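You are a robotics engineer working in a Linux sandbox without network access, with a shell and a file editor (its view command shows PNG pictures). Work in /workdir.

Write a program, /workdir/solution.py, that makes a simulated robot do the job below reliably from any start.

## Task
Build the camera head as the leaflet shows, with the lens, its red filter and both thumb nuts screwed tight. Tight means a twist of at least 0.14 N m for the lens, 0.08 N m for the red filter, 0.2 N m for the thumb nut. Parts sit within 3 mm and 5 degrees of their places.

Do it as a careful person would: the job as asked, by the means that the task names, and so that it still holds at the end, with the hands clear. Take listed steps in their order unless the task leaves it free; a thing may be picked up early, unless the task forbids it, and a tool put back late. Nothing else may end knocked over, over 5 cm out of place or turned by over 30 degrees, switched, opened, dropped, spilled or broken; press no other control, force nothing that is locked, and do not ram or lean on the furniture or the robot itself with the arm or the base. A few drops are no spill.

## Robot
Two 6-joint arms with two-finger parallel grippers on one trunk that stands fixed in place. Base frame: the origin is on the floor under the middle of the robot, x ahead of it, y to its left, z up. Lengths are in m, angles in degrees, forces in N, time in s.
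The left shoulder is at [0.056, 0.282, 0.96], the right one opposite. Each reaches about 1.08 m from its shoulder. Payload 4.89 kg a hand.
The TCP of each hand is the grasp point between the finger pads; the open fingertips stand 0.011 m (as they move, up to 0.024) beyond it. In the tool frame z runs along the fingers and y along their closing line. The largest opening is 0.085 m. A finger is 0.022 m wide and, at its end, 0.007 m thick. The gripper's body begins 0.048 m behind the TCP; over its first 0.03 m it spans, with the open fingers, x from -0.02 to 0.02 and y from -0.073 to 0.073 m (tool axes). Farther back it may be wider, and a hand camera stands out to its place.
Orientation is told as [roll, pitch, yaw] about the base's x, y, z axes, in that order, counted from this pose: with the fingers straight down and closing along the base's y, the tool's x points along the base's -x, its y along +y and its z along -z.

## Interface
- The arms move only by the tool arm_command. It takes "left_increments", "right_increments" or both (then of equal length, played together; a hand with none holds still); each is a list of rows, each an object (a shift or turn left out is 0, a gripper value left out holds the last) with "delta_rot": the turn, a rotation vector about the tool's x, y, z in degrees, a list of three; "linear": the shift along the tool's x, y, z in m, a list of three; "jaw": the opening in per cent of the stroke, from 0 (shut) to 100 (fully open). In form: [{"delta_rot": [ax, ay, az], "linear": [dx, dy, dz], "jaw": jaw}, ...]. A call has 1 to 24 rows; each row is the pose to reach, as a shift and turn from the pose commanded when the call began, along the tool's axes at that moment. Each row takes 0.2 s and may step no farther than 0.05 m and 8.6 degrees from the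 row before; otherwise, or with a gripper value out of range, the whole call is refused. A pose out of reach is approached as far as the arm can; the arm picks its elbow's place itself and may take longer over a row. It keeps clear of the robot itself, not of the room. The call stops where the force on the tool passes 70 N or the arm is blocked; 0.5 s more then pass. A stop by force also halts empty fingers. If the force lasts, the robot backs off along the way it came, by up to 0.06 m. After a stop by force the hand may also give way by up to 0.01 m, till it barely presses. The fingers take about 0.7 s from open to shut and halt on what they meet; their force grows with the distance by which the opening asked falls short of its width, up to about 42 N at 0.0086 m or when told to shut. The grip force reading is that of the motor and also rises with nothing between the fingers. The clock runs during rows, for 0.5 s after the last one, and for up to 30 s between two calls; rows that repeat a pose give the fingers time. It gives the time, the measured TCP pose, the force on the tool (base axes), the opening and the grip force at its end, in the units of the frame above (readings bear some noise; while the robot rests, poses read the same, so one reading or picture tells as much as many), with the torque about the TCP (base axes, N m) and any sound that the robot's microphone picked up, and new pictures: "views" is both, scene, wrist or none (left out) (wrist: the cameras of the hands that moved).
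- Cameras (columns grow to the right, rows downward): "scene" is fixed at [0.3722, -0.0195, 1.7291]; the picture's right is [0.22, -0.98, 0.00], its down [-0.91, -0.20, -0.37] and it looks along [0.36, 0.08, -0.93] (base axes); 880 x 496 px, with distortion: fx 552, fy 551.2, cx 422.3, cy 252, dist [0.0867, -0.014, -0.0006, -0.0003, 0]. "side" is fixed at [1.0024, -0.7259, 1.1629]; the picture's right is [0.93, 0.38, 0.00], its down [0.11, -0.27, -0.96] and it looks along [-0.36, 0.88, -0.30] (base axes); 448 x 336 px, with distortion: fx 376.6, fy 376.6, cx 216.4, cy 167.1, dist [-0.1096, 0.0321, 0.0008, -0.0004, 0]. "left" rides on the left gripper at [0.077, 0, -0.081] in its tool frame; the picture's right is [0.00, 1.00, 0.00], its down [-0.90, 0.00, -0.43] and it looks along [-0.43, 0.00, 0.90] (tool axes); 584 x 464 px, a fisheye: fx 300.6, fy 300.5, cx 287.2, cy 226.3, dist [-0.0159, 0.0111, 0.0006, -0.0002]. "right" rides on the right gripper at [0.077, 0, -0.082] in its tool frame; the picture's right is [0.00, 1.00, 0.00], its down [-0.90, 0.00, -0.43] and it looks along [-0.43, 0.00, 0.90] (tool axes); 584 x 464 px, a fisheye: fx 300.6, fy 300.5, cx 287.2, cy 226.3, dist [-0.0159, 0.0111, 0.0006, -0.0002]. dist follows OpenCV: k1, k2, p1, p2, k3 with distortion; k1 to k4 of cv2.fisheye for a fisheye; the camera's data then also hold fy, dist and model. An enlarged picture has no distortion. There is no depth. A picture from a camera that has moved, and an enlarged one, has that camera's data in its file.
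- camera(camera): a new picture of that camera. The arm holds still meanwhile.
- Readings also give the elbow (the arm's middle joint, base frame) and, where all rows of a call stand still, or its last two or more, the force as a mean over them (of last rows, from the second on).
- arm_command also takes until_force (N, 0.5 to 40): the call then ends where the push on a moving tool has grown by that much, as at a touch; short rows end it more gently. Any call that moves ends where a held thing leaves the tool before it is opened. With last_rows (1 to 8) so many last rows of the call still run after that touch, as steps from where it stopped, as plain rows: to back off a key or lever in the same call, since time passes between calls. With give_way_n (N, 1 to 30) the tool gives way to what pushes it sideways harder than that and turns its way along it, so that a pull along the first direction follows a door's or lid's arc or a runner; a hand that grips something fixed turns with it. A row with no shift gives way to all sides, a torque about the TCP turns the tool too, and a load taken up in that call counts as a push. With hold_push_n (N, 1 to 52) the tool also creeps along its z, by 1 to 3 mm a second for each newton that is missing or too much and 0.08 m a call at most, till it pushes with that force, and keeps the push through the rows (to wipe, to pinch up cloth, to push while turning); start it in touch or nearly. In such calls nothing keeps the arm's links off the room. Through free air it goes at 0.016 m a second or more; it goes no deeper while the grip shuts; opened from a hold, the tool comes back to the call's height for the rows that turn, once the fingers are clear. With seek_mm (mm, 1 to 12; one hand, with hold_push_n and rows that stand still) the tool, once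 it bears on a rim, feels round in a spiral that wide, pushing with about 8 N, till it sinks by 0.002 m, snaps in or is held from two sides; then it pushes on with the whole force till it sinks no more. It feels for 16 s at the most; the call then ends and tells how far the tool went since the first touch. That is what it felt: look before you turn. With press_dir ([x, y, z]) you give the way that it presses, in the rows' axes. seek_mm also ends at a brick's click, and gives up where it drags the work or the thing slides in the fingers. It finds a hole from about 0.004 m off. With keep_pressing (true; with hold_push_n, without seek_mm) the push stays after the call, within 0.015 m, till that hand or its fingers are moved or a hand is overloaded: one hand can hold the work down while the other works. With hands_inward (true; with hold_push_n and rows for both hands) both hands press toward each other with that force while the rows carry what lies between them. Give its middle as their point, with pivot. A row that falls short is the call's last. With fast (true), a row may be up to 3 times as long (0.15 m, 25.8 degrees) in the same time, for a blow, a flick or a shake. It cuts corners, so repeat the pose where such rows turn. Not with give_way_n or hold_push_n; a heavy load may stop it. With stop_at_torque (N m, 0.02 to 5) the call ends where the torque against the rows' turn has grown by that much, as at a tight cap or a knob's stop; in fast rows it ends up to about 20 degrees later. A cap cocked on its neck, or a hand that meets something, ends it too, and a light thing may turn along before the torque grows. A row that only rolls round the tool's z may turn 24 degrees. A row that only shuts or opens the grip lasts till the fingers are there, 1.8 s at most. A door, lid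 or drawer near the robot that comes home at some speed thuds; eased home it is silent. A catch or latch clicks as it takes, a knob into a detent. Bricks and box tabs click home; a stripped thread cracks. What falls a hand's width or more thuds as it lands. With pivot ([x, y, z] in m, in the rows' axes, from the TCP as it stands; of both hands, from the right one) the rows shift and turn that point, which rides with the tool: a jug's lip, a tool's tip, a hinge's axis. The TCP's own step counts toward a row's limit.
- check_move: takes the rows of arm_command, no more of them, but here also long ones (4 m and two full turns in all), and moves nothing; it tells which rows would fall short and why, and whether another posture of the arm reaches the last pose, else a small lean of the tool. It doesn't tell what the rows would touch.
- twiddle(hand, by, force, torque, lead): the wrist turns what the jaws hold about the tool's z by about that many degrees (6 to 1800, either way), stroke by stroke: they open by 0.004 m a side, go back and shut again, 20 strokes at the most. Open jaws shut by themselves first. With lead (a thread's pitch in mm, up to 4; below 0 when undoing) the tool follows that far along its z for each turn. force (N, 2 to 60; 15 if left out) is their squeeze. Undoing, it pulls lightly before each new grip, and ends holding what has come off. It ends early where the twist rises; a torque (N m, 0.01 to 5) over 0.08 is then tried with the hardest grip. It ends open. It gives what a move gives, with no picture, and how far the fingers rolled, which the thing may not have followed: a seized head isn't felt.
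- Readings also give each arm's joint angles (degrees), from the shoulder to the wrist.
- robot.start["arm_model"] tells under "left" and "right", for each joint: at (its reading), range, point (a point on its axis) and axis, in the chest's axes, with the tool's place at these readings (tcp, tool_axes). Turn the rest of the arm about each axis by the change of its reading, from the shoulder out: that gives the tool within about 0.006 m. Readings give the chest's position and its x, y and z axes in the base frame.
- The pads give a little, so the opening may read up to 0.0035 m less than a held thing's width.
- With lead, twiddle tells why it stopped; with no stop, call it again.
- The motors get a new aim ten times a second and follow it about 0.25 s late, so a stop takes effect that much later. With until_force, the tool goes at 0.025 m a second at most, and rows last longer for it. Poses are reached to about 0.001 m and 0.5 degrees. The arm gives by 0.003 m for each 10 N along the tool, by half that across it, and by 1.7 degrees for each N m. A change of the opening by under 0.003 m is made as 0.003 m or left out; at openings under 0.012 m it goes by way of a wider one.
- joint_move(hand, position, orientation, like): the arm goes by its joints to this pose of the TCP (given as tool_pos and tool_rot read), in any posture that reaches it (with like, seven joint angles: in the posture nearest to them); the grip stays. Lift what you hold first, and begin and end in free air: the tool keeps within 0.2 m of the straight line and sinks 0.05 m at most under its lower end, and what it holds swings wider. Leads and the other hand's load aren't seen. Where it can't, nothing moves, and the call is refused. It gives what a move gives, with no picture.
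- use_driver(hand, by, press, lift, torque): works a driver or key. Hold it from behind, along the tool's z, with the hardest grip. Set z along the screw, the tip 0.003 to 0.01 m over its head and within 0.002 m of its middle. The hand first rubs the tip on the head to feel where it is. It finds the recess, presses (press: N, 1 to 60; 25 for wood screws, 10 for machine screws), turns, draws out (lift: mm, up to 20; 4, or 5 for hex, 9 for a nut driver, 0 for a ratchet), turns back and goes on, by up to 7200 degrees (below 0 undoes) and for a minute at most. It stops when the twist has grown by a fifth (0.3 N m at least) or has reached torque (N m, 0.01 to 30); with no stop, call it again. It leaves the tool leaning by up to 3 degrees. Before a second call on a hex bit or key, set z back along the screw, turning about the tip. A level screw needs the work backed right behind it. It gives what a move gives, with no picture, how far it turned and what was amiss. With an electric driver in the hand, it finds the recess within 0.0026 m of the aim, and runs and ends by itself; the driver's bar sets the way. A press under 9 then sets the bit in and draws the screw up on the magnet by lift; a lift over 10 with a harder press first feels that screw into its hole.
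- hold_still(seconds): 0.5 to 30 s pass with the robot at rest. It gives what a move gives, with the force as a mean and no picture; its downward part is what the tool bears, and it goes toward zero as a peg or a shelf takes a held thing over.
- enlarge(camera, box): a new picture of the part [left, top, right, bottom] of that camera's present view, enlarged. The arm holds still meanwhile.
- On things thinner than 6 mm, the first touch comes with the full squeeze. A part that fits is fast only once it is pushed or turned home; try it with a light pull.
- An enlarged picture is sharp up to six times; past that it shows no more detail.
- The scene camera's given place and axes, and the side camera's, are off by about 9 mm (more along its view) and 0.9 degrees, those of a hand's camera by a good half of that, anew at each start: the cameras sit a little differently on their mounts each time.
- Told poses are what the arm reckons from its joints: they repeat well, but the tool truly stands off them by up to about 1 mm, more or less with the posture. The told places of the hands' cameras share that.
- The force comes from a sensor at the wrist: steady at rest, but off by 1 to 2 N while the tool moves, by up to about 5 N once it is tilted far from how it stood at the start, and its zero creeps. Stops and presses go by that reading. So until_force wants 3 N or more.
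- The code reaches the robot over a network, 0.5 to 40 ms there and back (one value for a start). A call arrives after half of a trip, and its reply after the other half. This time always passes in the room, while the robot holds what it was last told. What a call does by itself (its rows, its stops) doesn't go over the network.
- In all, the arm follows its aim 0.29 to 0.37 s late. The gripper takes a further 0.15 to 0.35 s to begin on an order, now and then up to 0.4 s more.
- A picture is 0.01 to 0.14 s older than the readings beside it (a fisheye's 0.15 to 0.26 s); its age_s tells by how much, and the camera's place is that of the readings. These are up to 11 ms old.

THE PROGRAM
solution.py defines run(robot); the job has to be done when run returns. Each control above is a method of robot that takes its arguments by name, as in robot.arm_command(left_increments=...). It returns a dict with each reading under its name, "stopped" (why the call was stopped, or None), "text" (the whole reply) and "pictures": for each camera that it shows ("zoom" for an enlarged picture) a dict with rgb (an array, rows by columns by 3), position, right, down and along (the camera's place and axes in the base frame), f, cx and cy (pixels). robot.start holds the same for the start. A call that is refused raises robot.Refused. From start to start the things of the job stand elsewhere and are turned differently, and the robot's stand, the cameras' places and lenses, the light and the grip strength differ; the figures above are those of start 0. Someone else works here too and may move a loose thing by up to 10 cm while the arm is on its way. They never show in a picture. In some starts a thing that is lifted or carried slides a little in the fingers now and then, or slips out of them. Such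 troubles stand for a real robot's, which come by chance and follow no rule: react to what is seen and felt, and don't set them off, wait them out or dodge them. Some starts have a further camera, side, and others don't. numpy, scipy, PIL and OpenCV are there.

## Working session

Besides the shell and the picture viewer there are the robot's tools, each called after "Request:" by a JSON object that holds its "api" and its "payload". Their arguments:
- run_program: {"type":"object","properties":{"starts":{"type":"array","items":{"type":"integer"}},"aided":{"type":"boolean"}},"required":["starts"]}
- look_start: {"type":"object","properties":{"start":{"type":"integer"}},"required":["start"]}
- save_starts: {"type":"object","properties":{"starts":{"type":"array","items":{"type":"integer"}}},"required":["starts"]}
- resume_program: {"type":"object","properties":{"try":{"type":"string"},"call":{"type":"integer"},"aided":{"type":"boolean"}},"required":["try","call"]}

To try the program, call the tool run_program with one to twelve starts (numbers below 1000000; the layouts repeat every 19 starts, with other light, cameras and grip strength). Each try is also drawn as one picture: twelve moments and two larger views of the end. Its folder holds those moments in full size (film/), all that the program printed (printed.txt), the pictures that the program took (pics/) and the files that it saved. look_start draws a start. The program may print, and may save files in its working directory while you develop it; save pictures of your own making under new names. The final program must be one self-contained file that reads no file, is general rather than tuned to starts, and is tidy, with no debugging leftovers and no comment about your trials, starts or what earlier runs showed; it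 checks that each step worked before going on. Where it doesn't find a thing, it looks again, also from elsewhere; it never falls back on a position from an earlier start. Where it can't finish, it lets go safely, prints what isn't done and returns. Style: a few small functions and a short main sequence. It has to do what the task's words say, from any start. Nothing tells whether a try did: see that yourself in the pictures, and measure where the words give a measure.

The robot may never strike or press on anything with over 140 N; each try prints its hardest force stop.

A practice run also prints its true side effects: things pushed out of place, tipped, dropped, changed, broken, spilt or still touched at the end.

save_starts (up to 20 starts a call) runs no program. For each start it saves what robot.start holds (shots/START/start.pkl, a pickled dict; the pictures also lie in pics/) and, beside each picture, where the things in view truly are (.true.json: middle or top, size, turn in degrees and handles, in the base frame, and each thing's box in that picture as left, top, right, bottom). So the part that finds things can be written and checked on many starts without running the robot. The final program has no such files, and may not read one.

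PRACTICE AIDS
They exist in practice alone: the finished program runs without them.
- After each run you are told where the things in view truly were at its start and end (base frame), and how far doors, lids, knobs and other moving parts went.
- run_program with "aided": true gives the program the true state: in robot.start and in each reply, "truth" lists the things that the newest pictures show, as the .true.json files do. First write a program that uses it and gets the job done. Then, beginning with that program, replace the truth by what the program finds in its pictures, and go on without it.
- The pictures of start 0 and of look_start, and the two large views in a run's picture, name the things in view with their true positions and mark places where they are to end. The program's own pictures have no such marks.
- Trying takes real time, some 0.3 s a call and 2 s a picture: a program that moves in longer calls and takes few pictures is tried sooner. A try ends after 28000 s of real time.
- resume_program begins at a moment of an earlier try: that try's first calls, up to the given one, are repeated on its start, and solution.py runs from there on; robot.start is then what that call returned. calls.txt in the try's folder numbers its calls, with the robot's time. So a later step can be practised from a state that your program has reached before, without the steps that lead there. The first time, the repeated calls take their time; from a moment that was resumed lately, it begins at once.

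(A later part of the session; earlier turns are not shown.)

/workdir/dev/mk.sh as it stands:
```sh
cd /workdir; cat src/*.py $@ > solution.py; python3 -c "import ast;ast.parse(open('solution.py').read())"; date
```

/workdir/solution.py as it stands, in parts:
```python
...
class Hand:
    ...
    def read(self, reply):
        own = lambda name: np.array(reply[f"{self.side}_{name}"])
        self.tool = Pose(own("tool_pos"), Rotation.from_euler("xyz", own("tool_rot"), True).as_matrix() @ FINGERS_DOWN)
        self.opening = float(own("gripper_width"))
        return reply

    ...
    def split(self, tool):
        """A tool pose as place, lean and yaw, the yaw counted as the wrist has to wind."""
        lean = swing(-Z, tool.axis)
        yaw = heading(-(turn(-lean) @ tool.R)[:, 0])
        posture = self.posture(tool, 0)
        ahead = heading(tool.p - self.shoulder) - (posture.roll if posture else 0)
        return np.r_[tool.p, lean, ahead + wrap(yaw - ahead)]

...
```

```bash
cd /workdir; bash dev/mk.sh; python3 - <<'E'
import ast,re,collections
s=open('solution.py').read(); t=ast.parse(s)
words=collections.Counter(re.findall(r'[A-Za-z_]\w*',re.sub(r'""".*?"""|#.*','',s,flags=0)))
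for n in ast.walk(t):
    if isinstance(n,(ast.FunctionDef,ast.ClassDef)) and words[n.name]<2 and not n.name.startswith('__'): print('unused def',n.name)
    if isinstance(n,ast.Name) and isinstance(n.ctx,ast.Store) and words[n.id]<2: print('unused',n.id)
    if isinstance(n,ast.alias) and words[n.asname or n.name]<2: print('unused import',n.name)
    if isinstance(n,ast.FunctionDef):
        used={m.id for m in ast.walk(n) if isinstance(m,ast.Name) and isinstance(m.ctx,ast.Load)}
        for a in n.args.args:
            if a.arg not in used and a.arg not in('self','cls'): print('unused arg',n.name,a.arg)
        for m in ast.walk(n):
            if isinstance(m,ast.Name) and isinstance(m.ctx,ast.Store) and m.id not in used and m.id!='_': print('unused local',n.name,m.id)
        if n.end_lineno-n.lineno>26: print('long',n.name,n.end_lineno-n.lineno)
print(len(s.split('\n')),max(map(len,s.split('\n'))))
E
grep -n "#\|open(\|pickle\|DEBUG" solution.py | grep -v "# ------"; diff <(cat dev/src_040/*.py) solution.py
```

```text
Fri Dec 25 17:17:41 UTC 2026
unused def run
unused arg edges eye
1300 138
223:# Where a part's foot ends on the body and at what height it first meets its seat (m); pitch (mm) and least twist (N m) of its thread.
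365:        template[rows, columns] = doubled / (1.1 + doubled @ doubled.mean(0))[:, None]  # rare directions weigh more
387:        if shape is SPACER or abs(middle[2] - height) > 0.05:  # a spacer's faint ends don't tell its depth
808:    if shape is SPACER:  # it is faint, often shows by one end only, and has its middle far lower when it lies
869:    if shape is SPACER:  # its faint flanks tell depth and tilt poorly, so it is first taken to stand or lie on the ground
937:RESTS = (0,), (90, -90)  # the tilts of a part that stands, and of one that lies
1022:    bench.parts.sort(key=lambda other: other is part)  # its twin may be in the way, so that one is tried next
1101:        if part.shape is not SPACER:  # one held at a slant shows end on, which tells nothing of its tilt
338a339,345
> def refit(shape, pose, views, leeway, reaches):
>     """Fits from the pose and, as highlight and shadow run along a lying spacer, from beside it too; gives agreement and pose."""
>     sides = range(-3, 4) if shape is SPACER and abs(pose.axis[2]) < 0.7 else [0]
>     fits = [fit(shape, pose.moved(cross(pose.axis, Z) * side * 2.5 * MM), views, leeway, reaches) for side in sides]
>     return max(((agreement(shape, pose, views), pose) for pose in fits), key=lambda entry: entry[0])
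> 
> 
374c381
<     coarseness = 8
---
>     coarseness, height = 8, middle[2]
379a387,388
>         if shape is SPACER or abs(middle[2] - height) > 0.05:  # a spacer's faint ends don't tell its depth
>             middle = middles[:, best].mean(0)
559c568
<         self.shape, self.pose, self.held, self.pitch = shape, pose, None, 0
---
>         self.shape, self.pose, self.held, self.pitch, self.used_spots = shape, pose, None, 0, []
570c579
<         self.robot, self.to_do, self.head, self.parts, self.used_spots = robot, list(SEATS), BODY, [], []
---
>         self.robot, self.to_do, self.head, self.parts = robot, list(SEATS), BODY, []
779c788
<     """Likeness, middle and view of the blobs in the views seen that might be such a part, apart from known things."""
---
>     """Likeness, place and view of the blobs in the views seen that might be such a part, apart from known things."""
792c801
<             yield likeness[row, column], place + [(column - half) * grain, (half - row) * grain, shape.height / 2], view
---
>             yield likeness[row, column], place + [(column - half) * grain, (half - row) * grain, 0], view
797,800c806,809
<     if shape is RING:
<         seeds, radius = [(0, place + shape.middle, view) for place, view in seen], 0.18
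<     else:
<         seeds, radius = sorted(blobs(bench, shape, seen), key=lambda seed: -seed[0])[:40 if shape is SPACER else 12], 0.7 * shape.reach
---
>     seeds = [(0, *sight) for sight in seen] if shape is RING else sorted(blobs(bench, shape, seen), key=lambda seed: -seed[0])
>     count, radius, rests = 12, 0.18 if shape is RING else 0.7 * shape.reach, [((0, 40, 90, 180), shape.height / 2)]
>     if shape is SPACER:  # it is faint, often shows by one end only, and has its middle far lower when it lies
>         count, radius, rests = 40, 1.2 * shape.reach, [((0,), shape.height / 2), ((90,), shape.width / 2)]
802,803c811,812
<     for likeness, middle, view in seeds:
<         score, pose = recognise(shape, middle, attitudes(shape, (0, 40, 90, 180), 12), [view], radius,
---
>     for (likeness, place, view), (tilts, height) in product(seeds[:count], rests):
>         score, pose = recognise(shape, place + Z * height, attitudes(shape, tilts, 12), [view], radius,
836,840c845,849
< def close_fit(bench, part, middle, R, views):
<     """Fits the part from a rough pose; gives its pose and a score, lower if it floats or sinks, 0 inside the head or its twin."""
<     shape = part.shape
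<     _, pose = recognise(shape, middle, [R], views, shape.reach / 4, shape.reach / 45, shape.freedoms)
<     pose = fit(shape, pose, views, (3, 3, 3, 5, 5, 5 * (shape is RING)), (1.5, 1, 0.7, 0.5, 0.35, 0.35))
---
> def close_fit(bench, part, middle, turns, views, radius, leeway):
>     """Fits the part near middle; gives a score and the pose. The score is lower if it floats or sinks, 0 inside the head or its twin."""
>     shape, freedoms = part.shape, [axis for axis, doubt in zip(np.eye(3), leeway[3:]) if doubt > 1]
>     _, pose = recognise(shape, middle, turns, views, radius, shape.reach / 45, freedoms)
>     score, pose = refit(shape, pose, views, leeway, (1.5, 1, 0.7, 0.5, 0.35, 0.35))
845c854,878
<     return agreement(shape, pose, views) - 0.12 * min(abs(gap) / 0.004, 1) ** 2, pose
---
>     return score - 0.12 * min(abs(gap) / 0.004, 1) ** 2, pose
> 
> 
> def resting_middle(bench, part, R):
>     """Where the part's middle would be, were it turned to R and resting on table, board or base plate."""
>     ground = bench.board.p[2] - 2 * BOARD.solids[0].half[2]
>     for shape, pose, top in ((BOARD, bench.board, 0), (BODY, bench.body, PLATE_TOP)):
>         if (abs(pose.inverse()(part.middle)) < shape.solids[0].half)[:2].all():
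>             ground = pose.p[2] + top
>     return np.r_[part.middle[:2], ground - ((part.shape.hull - part.shape.middle) @ R[2]).min()]
> 
> 
> def fits(bench, part, views):
>     """Scores and poses of the part in one attitude after another, either end up."""
>     shape = part.shape
>     if shape is SPACER:  # its faint flanks tell depth and tilt poorly, so it is first taken to stand or lie on the ground
>         for tilt, leeway in ((0, (3, 3, 1, 0, 0, 0)), (90, (3, 0.5, 3, 0.5, 5, 0))):
>             turns = attitudes(shape, [tilt], 12)
>             yield [close_fit(bench, part, resting_middle(bench, part, turns[0]), turns, views, 0.02, leeway)]
>     for tilts in ((0, 20), (90, 75, 105), (40, 55), (160, 180), (125, 140)):
>         if turns := attitudes(shape, tilts, 12):
>             middle = resting_middle(bench, part, turns[0]) if shape is SPACER else part.middle
>             _, rough = recognise(shape, middle, turns, views, 0.02, min(shape.reach / 22, 2 * MM), shape.freedoms)
>             yield [close_fit(bench, part, rough(shape.middle), [rough.R @ turn(X * flip)], views, shape.reach / 4,
>                              (3, 3, 3, 5, 5, 5 * (shape is RING))) for flip in (0, 180)]
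849,850c882,883
<     """Looks at the part from near and fits it in all attitudes, either end up; gives the score of the best fit."""
<     shape, found = part.shape, [(0, part.pose)]
---
>     """Looks at the part from near and takes the best fit for its pose; gives the score of that."""
>     shape, score, pose = part.shape, 0, part.pose
852,857c885,888
<     for tilts in ((0, 20), (75, 90, 105), (40, 55), (160, 180), (125, 140)):
<         turns = attitudes(shape, tilts, 12)
<         if turns and len(views) > 1 and max(score for score, _ in found) < 0.62:
<             _, rough = recognise(shape, part.middle, turns, views, 0.02, min(shape.reach / 22, 2 * MM), shape.freedoms)
<             found += [close_fit(bench, part, rough(shape.middle), rough.R @ turn(X * flip), views) for flip in (0, 180)]
<     score, pose = max(found, key=lambda entry: entry[0])
---
>     for found in fits(bench, part, views) if len(views) > 1 else ():
>         score, pose = max([(score, pose), *found], key=lambda entry: entry[0])
>         if score >= 0.62:
>             break
928c959
<     """Places on the board with room round them and within easy reach, best first; those not used yet are preferred."""
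---
>     """Places on the board with room round them, in easy reach and on the part's way, best first; untried ones are preferred."""
931,932c962,963
<     cost = 0.15 * norm(spots - bench.body.p) + 0.1 * norm(spots - bench.hand.shoulder) - np.minimum(room, 0.07)
<     cost += sum(0.03 * (norm(spots - used) < 0.07) for used in bench.used_spots)
---
>     cost = 0.15 * norm(spots - bench.body.p) + 0.1 * norm(spots - bench.hand.shoulder) + 0.1 * norm(spots - part.middle)
>     cost += sum(0.03 * (norm(spots - used) < 0.07) for used in part.used_spots) - np.minimum(room, 0.07)
1000,1001c1031,1032
<     pose = fit(shape, grip.pose, [view], (0.5, 0.5, 0.1, 0, 0, 0.5 * (shape is RING)), (1, 0.7, 0.5, 0.35))
<     if agreement(shape, pose, [view]) < 0.25:
---
>     score, pose = refit(shape, grip.pose, [view], (0.5, 0.5, 0.1, 0, 0, 0.5 * (shape is RING)), (1, 0.7, 0.5, 0.35))
>     if score < 0.25:
1068c1099
<         bench.used_spots.append(rest.p)
---
>         part.used_spots.append(rest.p)
1070,1071c1101,1103
<         with suppress(Failed):
<             regard(bench, part)
---
>         if part.shape is not SPACER:  # one held at a slant shows end on, which tells nothing of its tilt
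>             with suppress(Failed):
>                 regard(bench, part)
```

```bash
cd /workdir && wc -l solution.py && grep -n "fits" src/b_vision.py && python -m py_compile solution.py && echo ok
```

```text
1299 solution.py
114:    fits = [fit(shape, pose.moved(cross(pose.axis, Z) * side * 2.5 * MM), views, leeway, reaches) for side in sides]
115:    return max(((agreement(shape, pose, views), pose) for pose in fits), key=lambda entry: entry[0])
ok
```

```bash
cd /workdir && sed -n 1,420p solution.py
```

```text
"""Builds the camera head: lens, red filter, two spacers, ring light, two thumb nuts."""
from collections import namedtuple
from contextlib import suppress
from copy import copy
from functools import cache
from itertools import cycle, product, tee

import cv2
import numpy as np
from scipy.optimize import least_squares
from scipy.spatial.transform import Rotation

MM = 0.001
X, Y, Z = np.eye(3)
FINGERS_DOWN = np.diag([-1.0, 1.0, -1.0])


class Failed(Exception):
    """A step did not work."""


# ---------------------------------------------------------------- geometry

def unit(v):
    return v / (np.linalg.norm(v, axis=-1, keepdims=True) + 1e-12)


def norm(v):
    return np.linalg.norm(v, axis=-1)


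def cross(a, b):
    return np.array([a[1] * b[2] - a[2] * b[1], a[2] * b[0] - a[0] * b[2], a[0] * b[1] - a[1] * b[0]])


def turn(vector):
    """Rotation matrix of a rotation vector in degrees."""
    return cv2.Rodrigues(np.radians(np.asarray(vector, float)))[0]


def turn_of(matrix):
    return Rotation.from_matrix(matrix).as_rotvec(degrees=True)


def angle(a, b):
    return np.degrees(np.arctan2(norm(cross(a, b)), a @ b))


def swing(a, b):
    """The shortest rotation vector that takes direction a to b."""
    axis = cross(a, b)
    return unit(axis if norm(axis) > 1e-9 else cross(a, [0.6, 0.8, 0.1])) * angle(a, b)


def heading(v):
    return np.degrees(np.arctan2(v[1], v[0]))


def level(degrees):
    return turn(Z * degrees) @ X


def wrap(degrees):
    return (degrees + 180) % 360 - 180


class Pose(namedtuple("Pose", "p R")):
    """A rigid placing: origin p and axes R."""

    def __matmul__(self, other):
        return Pose(self.p + self.R @ other.p, self.R @ other.R)

    def __call__(self, points):
        return np.asarray(points) @ self.R.T + self.p

    def inverse(self):
        return Pose(-self.R.T @ self.p, self.R.T)

    def moved(self, shift):
        return Pose(self.p + shift, self.R)

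    def nudged(self, step):
        """Shifted (mm) and turned (degrees) along its own axes."""
        return self @ Pose(step[:3] * MM, turn(step[3:]))

    @property
    def axis(self):
        return self.R[:, 2]


def upright(place, yaw=0.0):
    return Pose(np.asarray(place, float), turn(Z * yaw))


def fingers_down(yaw):
    return turn(Z * yaw) @ FINGERS_DOWN


# ---------------------------------------------------------------- shapes

class Lathe:
    """A solid of revolution; its profile lists (radius, height) in mm."""
    CELL = 0.1 * MM

    def __init__(self, profile, x=0, y=0):
        self.profile, self.origin = np.array(profile) * MM, np.array([x, y, 0]) * MM
        self.radius, (self.foot, self.top) = self.profile[:, 0].max(), np.sort(self.profile[:, 1])[[0, -1]]
        cells = np.round((self.profile - [0, self.foot]) / self.CELL + [0, 2]).astype(np.int32)
        section = cv2.fillPoly(np.zeros(cells.max(0)[::-1] + 3, np.uint8), [cells], 1)
        self.section = cv2.erode(section, np.ones((3, 3), np.uint8)) > 0

    def contains(self, points):
        x, y, z = np.moveaxis(points - self.origin, -1, 0)
        row = np.clip((z - self.foot) / self.CELL + 2.5, 0, self.section.shape[0] - 1)
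        column = np.minimum(np.hypot(x, y) / self.CELL + 0.5, self.section.shape[1] - 1)
        return self.section[row.astype(int), column.astype(int)]

    def distance(self, points):
        x, y, z = np.moveaxis(points - self.origin, -1, 0)
        return outside(np.stack([np.hypot(x, y) - self.radius, np.maximum(self.foot - z, z - self.top)], -1))

    def edges(self, eye, gap):
        """Points and directions of its circles and of its flanks as seen from eye."""
        for radius, z in self.profile[self.profile[:, 0] > 0]:
            a = np.linspace(0, 2 * np.pi, int(2 * np.pi * radius / gap) + 12, endpoint=False)
            yield self.origin + np.c_[radius * np.cos(a), radius * np.sin(a), z + 0 * a], np.c_[-np.sin(a), np.cos(a), 0 * a]
        eye = eye - self.origin
        for (radius, low), (upper_radius, high) in zip(self.profile, self.profile[1:]):
            if radius == upper_radius and high - low > gap and 0 < radius < norm(eye[:2]):
                for side in (1, -1):
                    rim = self.origin + radius * level(heading(eye) + side * np.degrees(np.arccos(radius / norm(eye[:2]))))
                    yield line(rim + Z * low, rim + Z * high, gap)


class Block:
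    """A box between two corners, given in mm."""

    def __init__(self, low, high):
        self.origin, self.half = np.add(high, low) * MM / 2, np.subtract(high, low) * MM / 2

    def contains(self, points):
        return (abs(points - self.origin) < self.half - 0.1 * MM).all(-1)

    def distance(self, points):
        return outside(abs(points - self.origin) - self.half)

    def edges(self, eye, gap):
        for along, signs in product(range(3), product((1, -1), repeat=2)):
            yield line(*(self.origin + self.half * np.insert(signs, along, end) for end in (-1, 1)), gap)


def outside(excess):
    return norm(np.maximum(excess, 0)) + np.minimum(excess.max(-1), 0)


def line(start, end, gap):
    count = int(norm(end - start) / gap) + 1
    return start + np.outer((np.arange(count) + 0.5) / count, end - start), np.tile(unit(end - start), (count, 1))


class Shape:
    def __init__(self, name, solids, size, grip=0):
        """size is its width and height, grip the length below its top that the pads may take (mm)."""
        self.name, self.solids = name, solids
        self.width, self.height, self.grip = size[0] * MM, size[1] * MM, grip * MM
        self.middle = Z * self.height / 2
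        self.freedoms = [X, Y] if len(solids) == 1 else [X, Y, Z]
        self.hull = np.vstack([points for solid in solids for points, _ in solid.edges(Z, self.width / 20)])
        self.reach = norm(self.hull - self.middle).max()

    def about(self, middle, R):
        """Its pose with that middle and those axes."""
        return Pose(middle - R @ self.middle, R)

    def flipped(self, pose):
        """The pose turned end for end."""
        return self.about(pose(self.middle), pose.R @ turn(X * 180))

    def joined(self, other, place):
        """This shape with the other one set on it at place."""
        added = [copy(solid) for solid in other.solids]
        for solid in added:
            solid.origin = solid.origin + place
        return Shape(self.name, self.solids + added, (self.width / MM, self.height / MM))

    def distance(self, points):
        return np.min([solid.distance(points) for solid in self.solids], 0)

    def outline(self, eye, gap):
        """The points and directions of the edges that show from eye."""
        points, directions = map(np.vstack, zip(*(edge for solid in self.solids for edge in solid.edges(eye, gap))))
        rays = points[:, None] + unit(eye - points)[:, None] * np.geomspace(0.3 * MM, 2 * self.reach, 28)[:, None]
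        hidden = np.any([solid.contains(rays).any(1) for solid in self.solids], 0)
        return points[~hidden], directions[~hidden]


BOARD_TOP = 0.75
STUD_OFFSET, STUD_TOP, PLATE_TOP, BLOCK_TOP, MOUNT_TOP = 60 * MM, 113 * MM, 12 * MM, 48.3 * MM, 57.7 * MM
STUDS = [Lathe([(0, 12), (3, 12), (3, 111.5), (2, 113), (0, 113)], x) for x in (60, -60)]
BOARD = Shape("board", [Block((-310, -160, -10), (310, 160, 0))], (320, 0))
PEGS = Shape("pegs", [Lathe([(0, 0), (3, 0), (3, 18), (0, 18)], x, 90) for x in (-170, -240)], (6, 18))
SURROUNDINGS = Shape("table and walls", [Block((-2000, -2000, -200), (2000, 2000, -10)), Block((-2000, 450, 0), (2000, 900, 2000)),
                                         Block((-2000, -100, 0), (-720, 450, 2000)), Block((650, -2000, 0), (2000, 450, 300))], (4000, 0))
LEAFLET = Shape("leaflet", [Block((-210, 0, 0), (210, 0.5, 303))], (303, 303))
EASEL = Shape("leaflet and stand", [Block((-212, -2, 0), (212, 170, 308))], (303, 303))
BODY = Shape("camera body", [Block((-77.4, -41.7, 4), (77.4, 41.7, 11.4)), Block((-21.7, -21.7, 12), (21.7, 21.7, 48.3)),
                             Lathe([(13, 48), (17, 48), (17, 57.4), (13, 57.4)])] + STUDS, (84, 113))
STUD_TIP = Shape("stud tip", [Lathe([(0, -9), (3, -9), (3, -1.5), (2, 0), (0, 0)])], (6, 0))
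MOUNT_RIM = Shape("mount rim", [Lathe([(17, -0.3), (13.05, -0.3)])], (34, 0))
MARKS = [(STUD_TIP, np.array([STUD_OFFSET, 0, STUD_TOP])), (STUD_TIP, np.array([-STUD_OFFSET, 0, STUD_TOP])), (MOUNT_RIM, Z * MOUNT_TOP)]
LENS = Shape("lens", [Lathe([(0, 0), (11.5, 0), (12.5, 0.9), (12.5, 4.5), (16, 4.5), (17.5, 6), (17.5, 44.1), (17.1, 44.5),
                             (15.2, 44.5), (15.2, 40.5), (0, 40.5)])], (35, 44.5), 18)
FILTER = Shape("red filter", [Lathe([(0, 9), (13.2, 9), (13.2, 0), (14.2, 0), (15, 0.8), (15, 3.5), (18, 3.5), (18, 11.5),
                                     (17.5, 12), (14.4, 12), (14.4, 10.6), (0, 10.6)])], (36, 12), 7.5)
SPACER = Shape("spacer", [Lathe([(3.5, 0), (7, 0), (7, 85.7), (3.5, 85.7)])], (14, 86), 26)
RING = Shape("ring light", [Lathe([(21.9, 0), (38.8, 0), (38.8, 17.2), (37.5, 17.7), (21.9, 17.7)]),
                            Block((38, -10.8, 12), (72, 10.8, 18)), Block((-72, -10.8, 12), (-38, 10.8, 18)),
                            Lathe([(3.6, 18)], 60), Lathe([(3.6, 18)], -60)], (78, 18), 15)
NUT = Shape("thumb nut", [Lathe([(3.3, 0), (7.5, 0), (7.5, 4), (12.5, 4.3), (12.5, 14.5), (12, 15), (3.9, 15),
                                 (3.3, 14.4)])], (25, 15), 11)


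# Where a part's foot ends on the body and at what height it first meets its seat (m); pitch (mm) and least twist (N m) of its thread.
Seat = namedtuple("Seat", "shape place entry pitch twist", defaults=(0, 0))
SEATS = [Seat(LENS, Z * 53.9 * MM, MOUNT_TOP, 0.8, 0.14), Seat(FILTER, Z * 94.8 * MM, 98.3 * MM, 0.75, 0.08),
         *(Seat(SPACER, stud.origin + Z * PLATE_TOP, STUD_TOP) for stud in STUDS), Seat(RING, Z * 86 * MM, 101 * MM),
         *(Seat(NUT, stud.origin + Z * 104 * MM, STUD_TOP, 1.0, 0.2) for stud in STUDS)]


# ---------------------------------------------------------------- seeing

def camera_pose(picture):
    axes = np.c_[picture["right"], picture["down"], picture["along"]]
    return Pose(np.array(picture["position"]), Rotation.from_matrix(axes).as_matrix())


class View:
    """An undistorted picture. Its camera sits at mount on carrier, the tool or the room."""

    def __init__(self, image, f, centre, carrier, mount=upright((0, 0, 0))):
        self.image, self.f, self.centre, self.carrier, self.mount = image, f, centre, carrier, mount

    @classmethod
    def of(cls, picture, *placing):
        image = np.sqrt(picture["rgb"].astype(np.float32) / 255)
        return cls(image, picture["f"], np.array([picture["cx"], picture["cy"]]), *placing)

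    @property
    def camera(self):
        return self.carrier @ self.mount

    def pixels(self, points):
        seen = self.camera.inverse()(points)
        return seen[..., :2] / seen[..., 2:] * self.f + self.centre

    def levelled(self, middle, grain, half=0):
        """The view as if it looked straight down: grain metres a pixel, half pixels to each side of middle."""
        offset = (self.camera.p - middle) / grain
        flat = View(None, offset[2], half + offset[:2] * [1, -1], Pose(self.camera.p, np.diag([1.0, -1, -1])))
        if half:
            corners = middle + grain * half * np.array([(1, 1, 0), (1, -1, 0), (-1, 1, 0), (-1, -1, 0)])
            warp = cv2.getPerspectiveTransform(*(np.float32(view.pixels(corners)) for view in (self, flat)))
            smooth = cv2.GaussianBlur(self.image, (0, 0), max(0.3, 0.4 * grain * self.scale(middle)))
            flat.image = cv2.warpPerspective(smooth, warp, (2 * half + 1,) * 2, borderValue=(np.nan,) * 3)
        return flat

    def scale(self, point):
        """Pixels per metre at point."""
        return self.f / self.camera.inverse()(point)[2]

    def shows(self, pixels):
        return ((pixels > 3) & (pixels < np.array(self.image.shape[1::-1]) - 4)).all(-1)

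    def outline(self, shape, pose, gap):
        """Edge points of the shape with their pixels and their normals in the picture."""
        points, directions = shape.outline(pose.inverse()(self.camera.p), gap)
        pixels = self.pixels(pose(points))
        along = unit(self.pixels(pose(points + directions * 0.1 * MM)) - pixels)
        return points, pixels, along[:, ::-1] * [1, -1]

    def nearest_edges(self, pixels, normals, reach):
        """Offset along each normal to the likeliest edge within reach (pixels), and its weight."""
        blur = max(0.9, reach / 7)
        offsets = np.arange(-reach - 2 * blur, reach + 2 * blur, blur / 2)
        image = cv2.GaussianBlur(self.image, (0, 0), blur)
        grids = [(pixels[:, None] + offsets[:, None] * normals[:, None] + side * blur * normals[:, None, ::-1] * [1, -1])
                 .astype(np.float32) for side in (-2, 0, 2)]
        profile = np.mean([cv2.remap(image, grid, None, cv2.INTER_CUBIC, borderMode=cv2.BORDER_REPLICATE) for grid in grids], 0)
        slope, offsets = norm(profile[:, 2:] - profile[:, :-2]), offsets[2:-2]
        before, at, after = slope[:, :-2], slope[:, 1:-1], slope[:, 2:]
        merit = ((at > before) & (at >= after)) * at / (at + 0.04) * np.exp(-1.4 * (offsets / reach) ** 2)
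        best = np.arange(len(pixels)), merit.argmax(1)
        finer = np.clip((before - after)[best] / ((before - 2 * at + after)[best] - 1e-9) / 2, -1, 1)
        weight = (merit[best] > 0) * at[best] ** 2 / (at[best] ** 2 + 0.015 ** 2)
        return offsets[best[1]] + finer * blur / 2, weight


def edge_terms(view, shape, pose, reach):
    """How far the edges in view lie off (mm), their weights, and how a change of pose moves them."""
    points, pixels, normals = view.outline(shape, pose, shape.width / 30)
    offsets, weights = view.nearest_edges(pixels, normals, max(2.5, reach * MM * view.scale(pose(shape.middle))))
    seen = view.camera.inverse()(pose(points))
    pull = np.c_[normals, -(normals * seen[:, :2]).sum(1) / seen[:, 2]] @ view.camera.R.T @ pose.R
    slopes = np.c_[pull, np.cross(points - shape.middle, pull) * np.radians(1) / MM]
    shown = view.shows(pixels)
    return (offsets * seen[:, 2] / view.f / MM)[shown], weights[shown], slopes[shown]


def fit(shape, pose, views, leeway, reaches=(2, 2, 1.2, 0.8, 0.5, 0.35, 0.35)):
    """Draws the shape onto the edges in the views; leeway is the doubt in each of its six freedoms (mm, degrees)."""
    stiffness, total = 1 / (np.array(leeway) + 1e-4) ** 2, np.zeros(6)
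    for reach in reaches:
        offsets, weights, slopes = map(np.concatenate, zip(*(edge_terms(view, shape, pose, reach) for view in views)))
        step = np.zeros(6)
        for spread in reach * np.array([0.7, 0.5, 0.35, 0.25, 0.25]):
            weighted = slopes.T * weights / (spread ** 2 + (offsets - slopes @ step) ** 2) / 10
            step = np.linalg.solve(weighted @ slopes + np.diag(stiffness), weighted @ offsets - stiffness * total)
        total += step
        pose = shape.about(*Pose(pose(shape.middle), pose.R).nudged(step))
    return pose


def agreement(shape, pose, views, within=0.35):
    """The share of the shape's edges that the views show within so many mm."""
    offsets, weights, _ = map(np.concatenate, zip(*(edge_terms(view, shape, pose, 2 * within) for view in views)))
    return weights @ np.exp(-(offsets / within) ** 2) / max(len(weights), 20)


def best_fit(shape, guesses, views, leeway):
    """Fits all guesses, then the best one turned about its axis too, where that shows; gives agreement and pose."""
    def best(starts):
        return max((fit(shape, start, views, leeway) for start in starts), key=lambda pose: agreement(shape, pose, views))

    pose = best(guesses)
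    pose = best(pose @ upright((0, 0, 0), yaw) for yaw in (range(-24, 25, 4) if shape is RING else [0]))
    return agreement(shape, pose, views), pose


def refit(shape, pose, views, leeway, reaches):
    """Fits from the pose and, as highlight and shadow run along a lying spacer, from beside it too; gives agreement and pose."""
    sides = range(-3, 4) if shape is SPACER and abs(pose.axis[2]) < 0.7 else [0]
    fits = [fit(shape, pose.moved(cross(pose.axis, Z) * side * 2.5 * MM), views, leeway, reaches) for side in sides]
    return max(((agreement(shape, pose, views), pose) for pose in fits), key=lambda entry: entry[0])


def edge_field(image):
    """Edge directions as doubled angles, so that dark on light and light on dark count alike."""
    image = cv2.GaussianBlur(image, (0, 0), 0.7)
    gx, gy = cv2.Sobel(image, -1, 1, 0) / 8, cv2.Sobel(image, -1, 0, 1) / 8
    field = np.dstack([(gx * gx - gy * gy).sum(2), 2 * (gx * gy).sum(2)])
    return np.nan_to_num(cv2.GaussianBlur(field / (norm(field)[..., None] + 0.02 ** 2), (0, 0), 0.7))


def search(shape, guesses, view, radius, grain):
    """Slides each guess, all with one middle, by up to radius; gives their best scores and the middles there."""
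    middle = guesses[0](shape.middle)
    outlines = [view.levelled(middle, grain).outline(shape, guess, 2 * grain)[1:] for guess in guesses]
    slack, half = int(radius / grain) + 1, int(max(abs(pixels).max() for pixels, _ in outlines)) + 2
    field = edge_field(view.levelled(middle, grain, slack + half).image)
    scores, middles = [], []
    for pixels, normals in outlines:
        columns, rows = np.round(pixels + half).astype(int).T
        template = np.zeros((2 * half + 1, 2 * half + 1, 2), np.float32)
        doubled = np.c_[normals[:, 0] ** 2 - normals[:, 1] ** 2, 2 * normals.prod(1)]
        template[rows, columns] = doubled / (1.1 + doubled @ doubled.mean(0))[:, None]  # rare directions weigh more
        _, score, _, at = cv2.minMaxLoc(cv2.matchTemplate(field, template, cv2.TM_CCORR))
        scores.append(score / norm(template).sum())
        middles.append(middle + grain * np.array([at[0] - slack, slack - at[1], 0]))
    return np.array(scores), np.array(middles)


def meeting(views, points):
    """The point nearest to the cameras' rays through the points."""
    rays = unit(points - [view.camera.p for view in views])
    across = np.eye(3) - rays[:, :, None] * rays[:, None] + 1e-3 * np.outer(Z, Z)
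    return np.linalg.solve(across.sum(0), (across @ points[..., None]).sum(0)[:, 0])


def recognise(shape, middle, turns, views, radius, grain, freedoms=()):
    """The best of the turns for a shape near middle, refined about its own axes in freedoms: score and pose."""
    coarseness, height = 8, middle[2]
    for _ in range(12):
        guesses = [shape.about(middle, R) for R in turns]
        scores, middles = map(np.array, zip(*(search(shape, guesses, view, radius, grain) for view in views)))
        best = scores.sum(0).argmax()
        middle, R, radius = meeting(views, middles[:, best]), turns[best], min(radius, 6 * grain)
        if shape is SPACER or abs(middle[2] - height) > 0.05:  # a spacer's faint ends don't tell its depth
            middle = middles[:, best].mean(0)
        coarseness /= 2 if best == 0 else 1
        if coarseness < 1:
            break
        step = np.degrees(coarseness * grain / shape.reach)
        turns = [R] + [R @ turn(axis * step * sign) for axis in freedoms for sign in (1, -1)]
    return scores[:, best].mean(), shape.about(middle, R)


# ---------------------------------------------------------------- the arms

UPPER_ARM, FOREARM, WRIST_SIDE, WRIST_LINK, WRIST_TO_TCP = 0.425, 0.392, 0.134, 0.1, 0.242
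STROKE = 0.085
CAMERA_MOUNT = Pose(np.array([0.077, 0, -0.0815]), turn(-Y * 25.5) @ turn(Z * 90))
Posture = namedtuple("Posture", "elbow knee bend wrist roll")


def fingertip(opening):
    """How far the fingertips stand beyond the TCP; they swing on an arc."""
    return np.sqrt(0.057 ** 2 - (opening / 2 - 0.005) ** 2) - 0.0326


@cache
def hand_balls(opening):
    """Balls (x, y, z, radius) in the tool's axes that cover fingers, gripper and camera."""
    tip, pad = fingertip(opening), opening / 2
    balls = [(x, side * (pad + y), tip - z, 0) for x in (-0.011, -0.004, 0.004, 0.011) for y in (0, 0.0075)
             for z in (0, 0.01, 0.02, 0.03) for side in (1, -1)]
    for side, share in product((1, -1), (0, 0.33, 0.67, 1)):
        balls.append((0, side * np.interp(share, (0, 1), (pad + 0.014, 0.056)), np.interp(share, (0, 1), (tip - 0.045, -0.08)), 0.017))
    balls += [(0, 0, z, 0.044) for z in (-0.092, -0.12, -0.15, -0.18)]
    return np.array(balls + [(0.081, 0, -0.094, 0.032), (0.052, 0, -0.108, 0.016), (-0.045, 0, -0.088, 0.03)])
```

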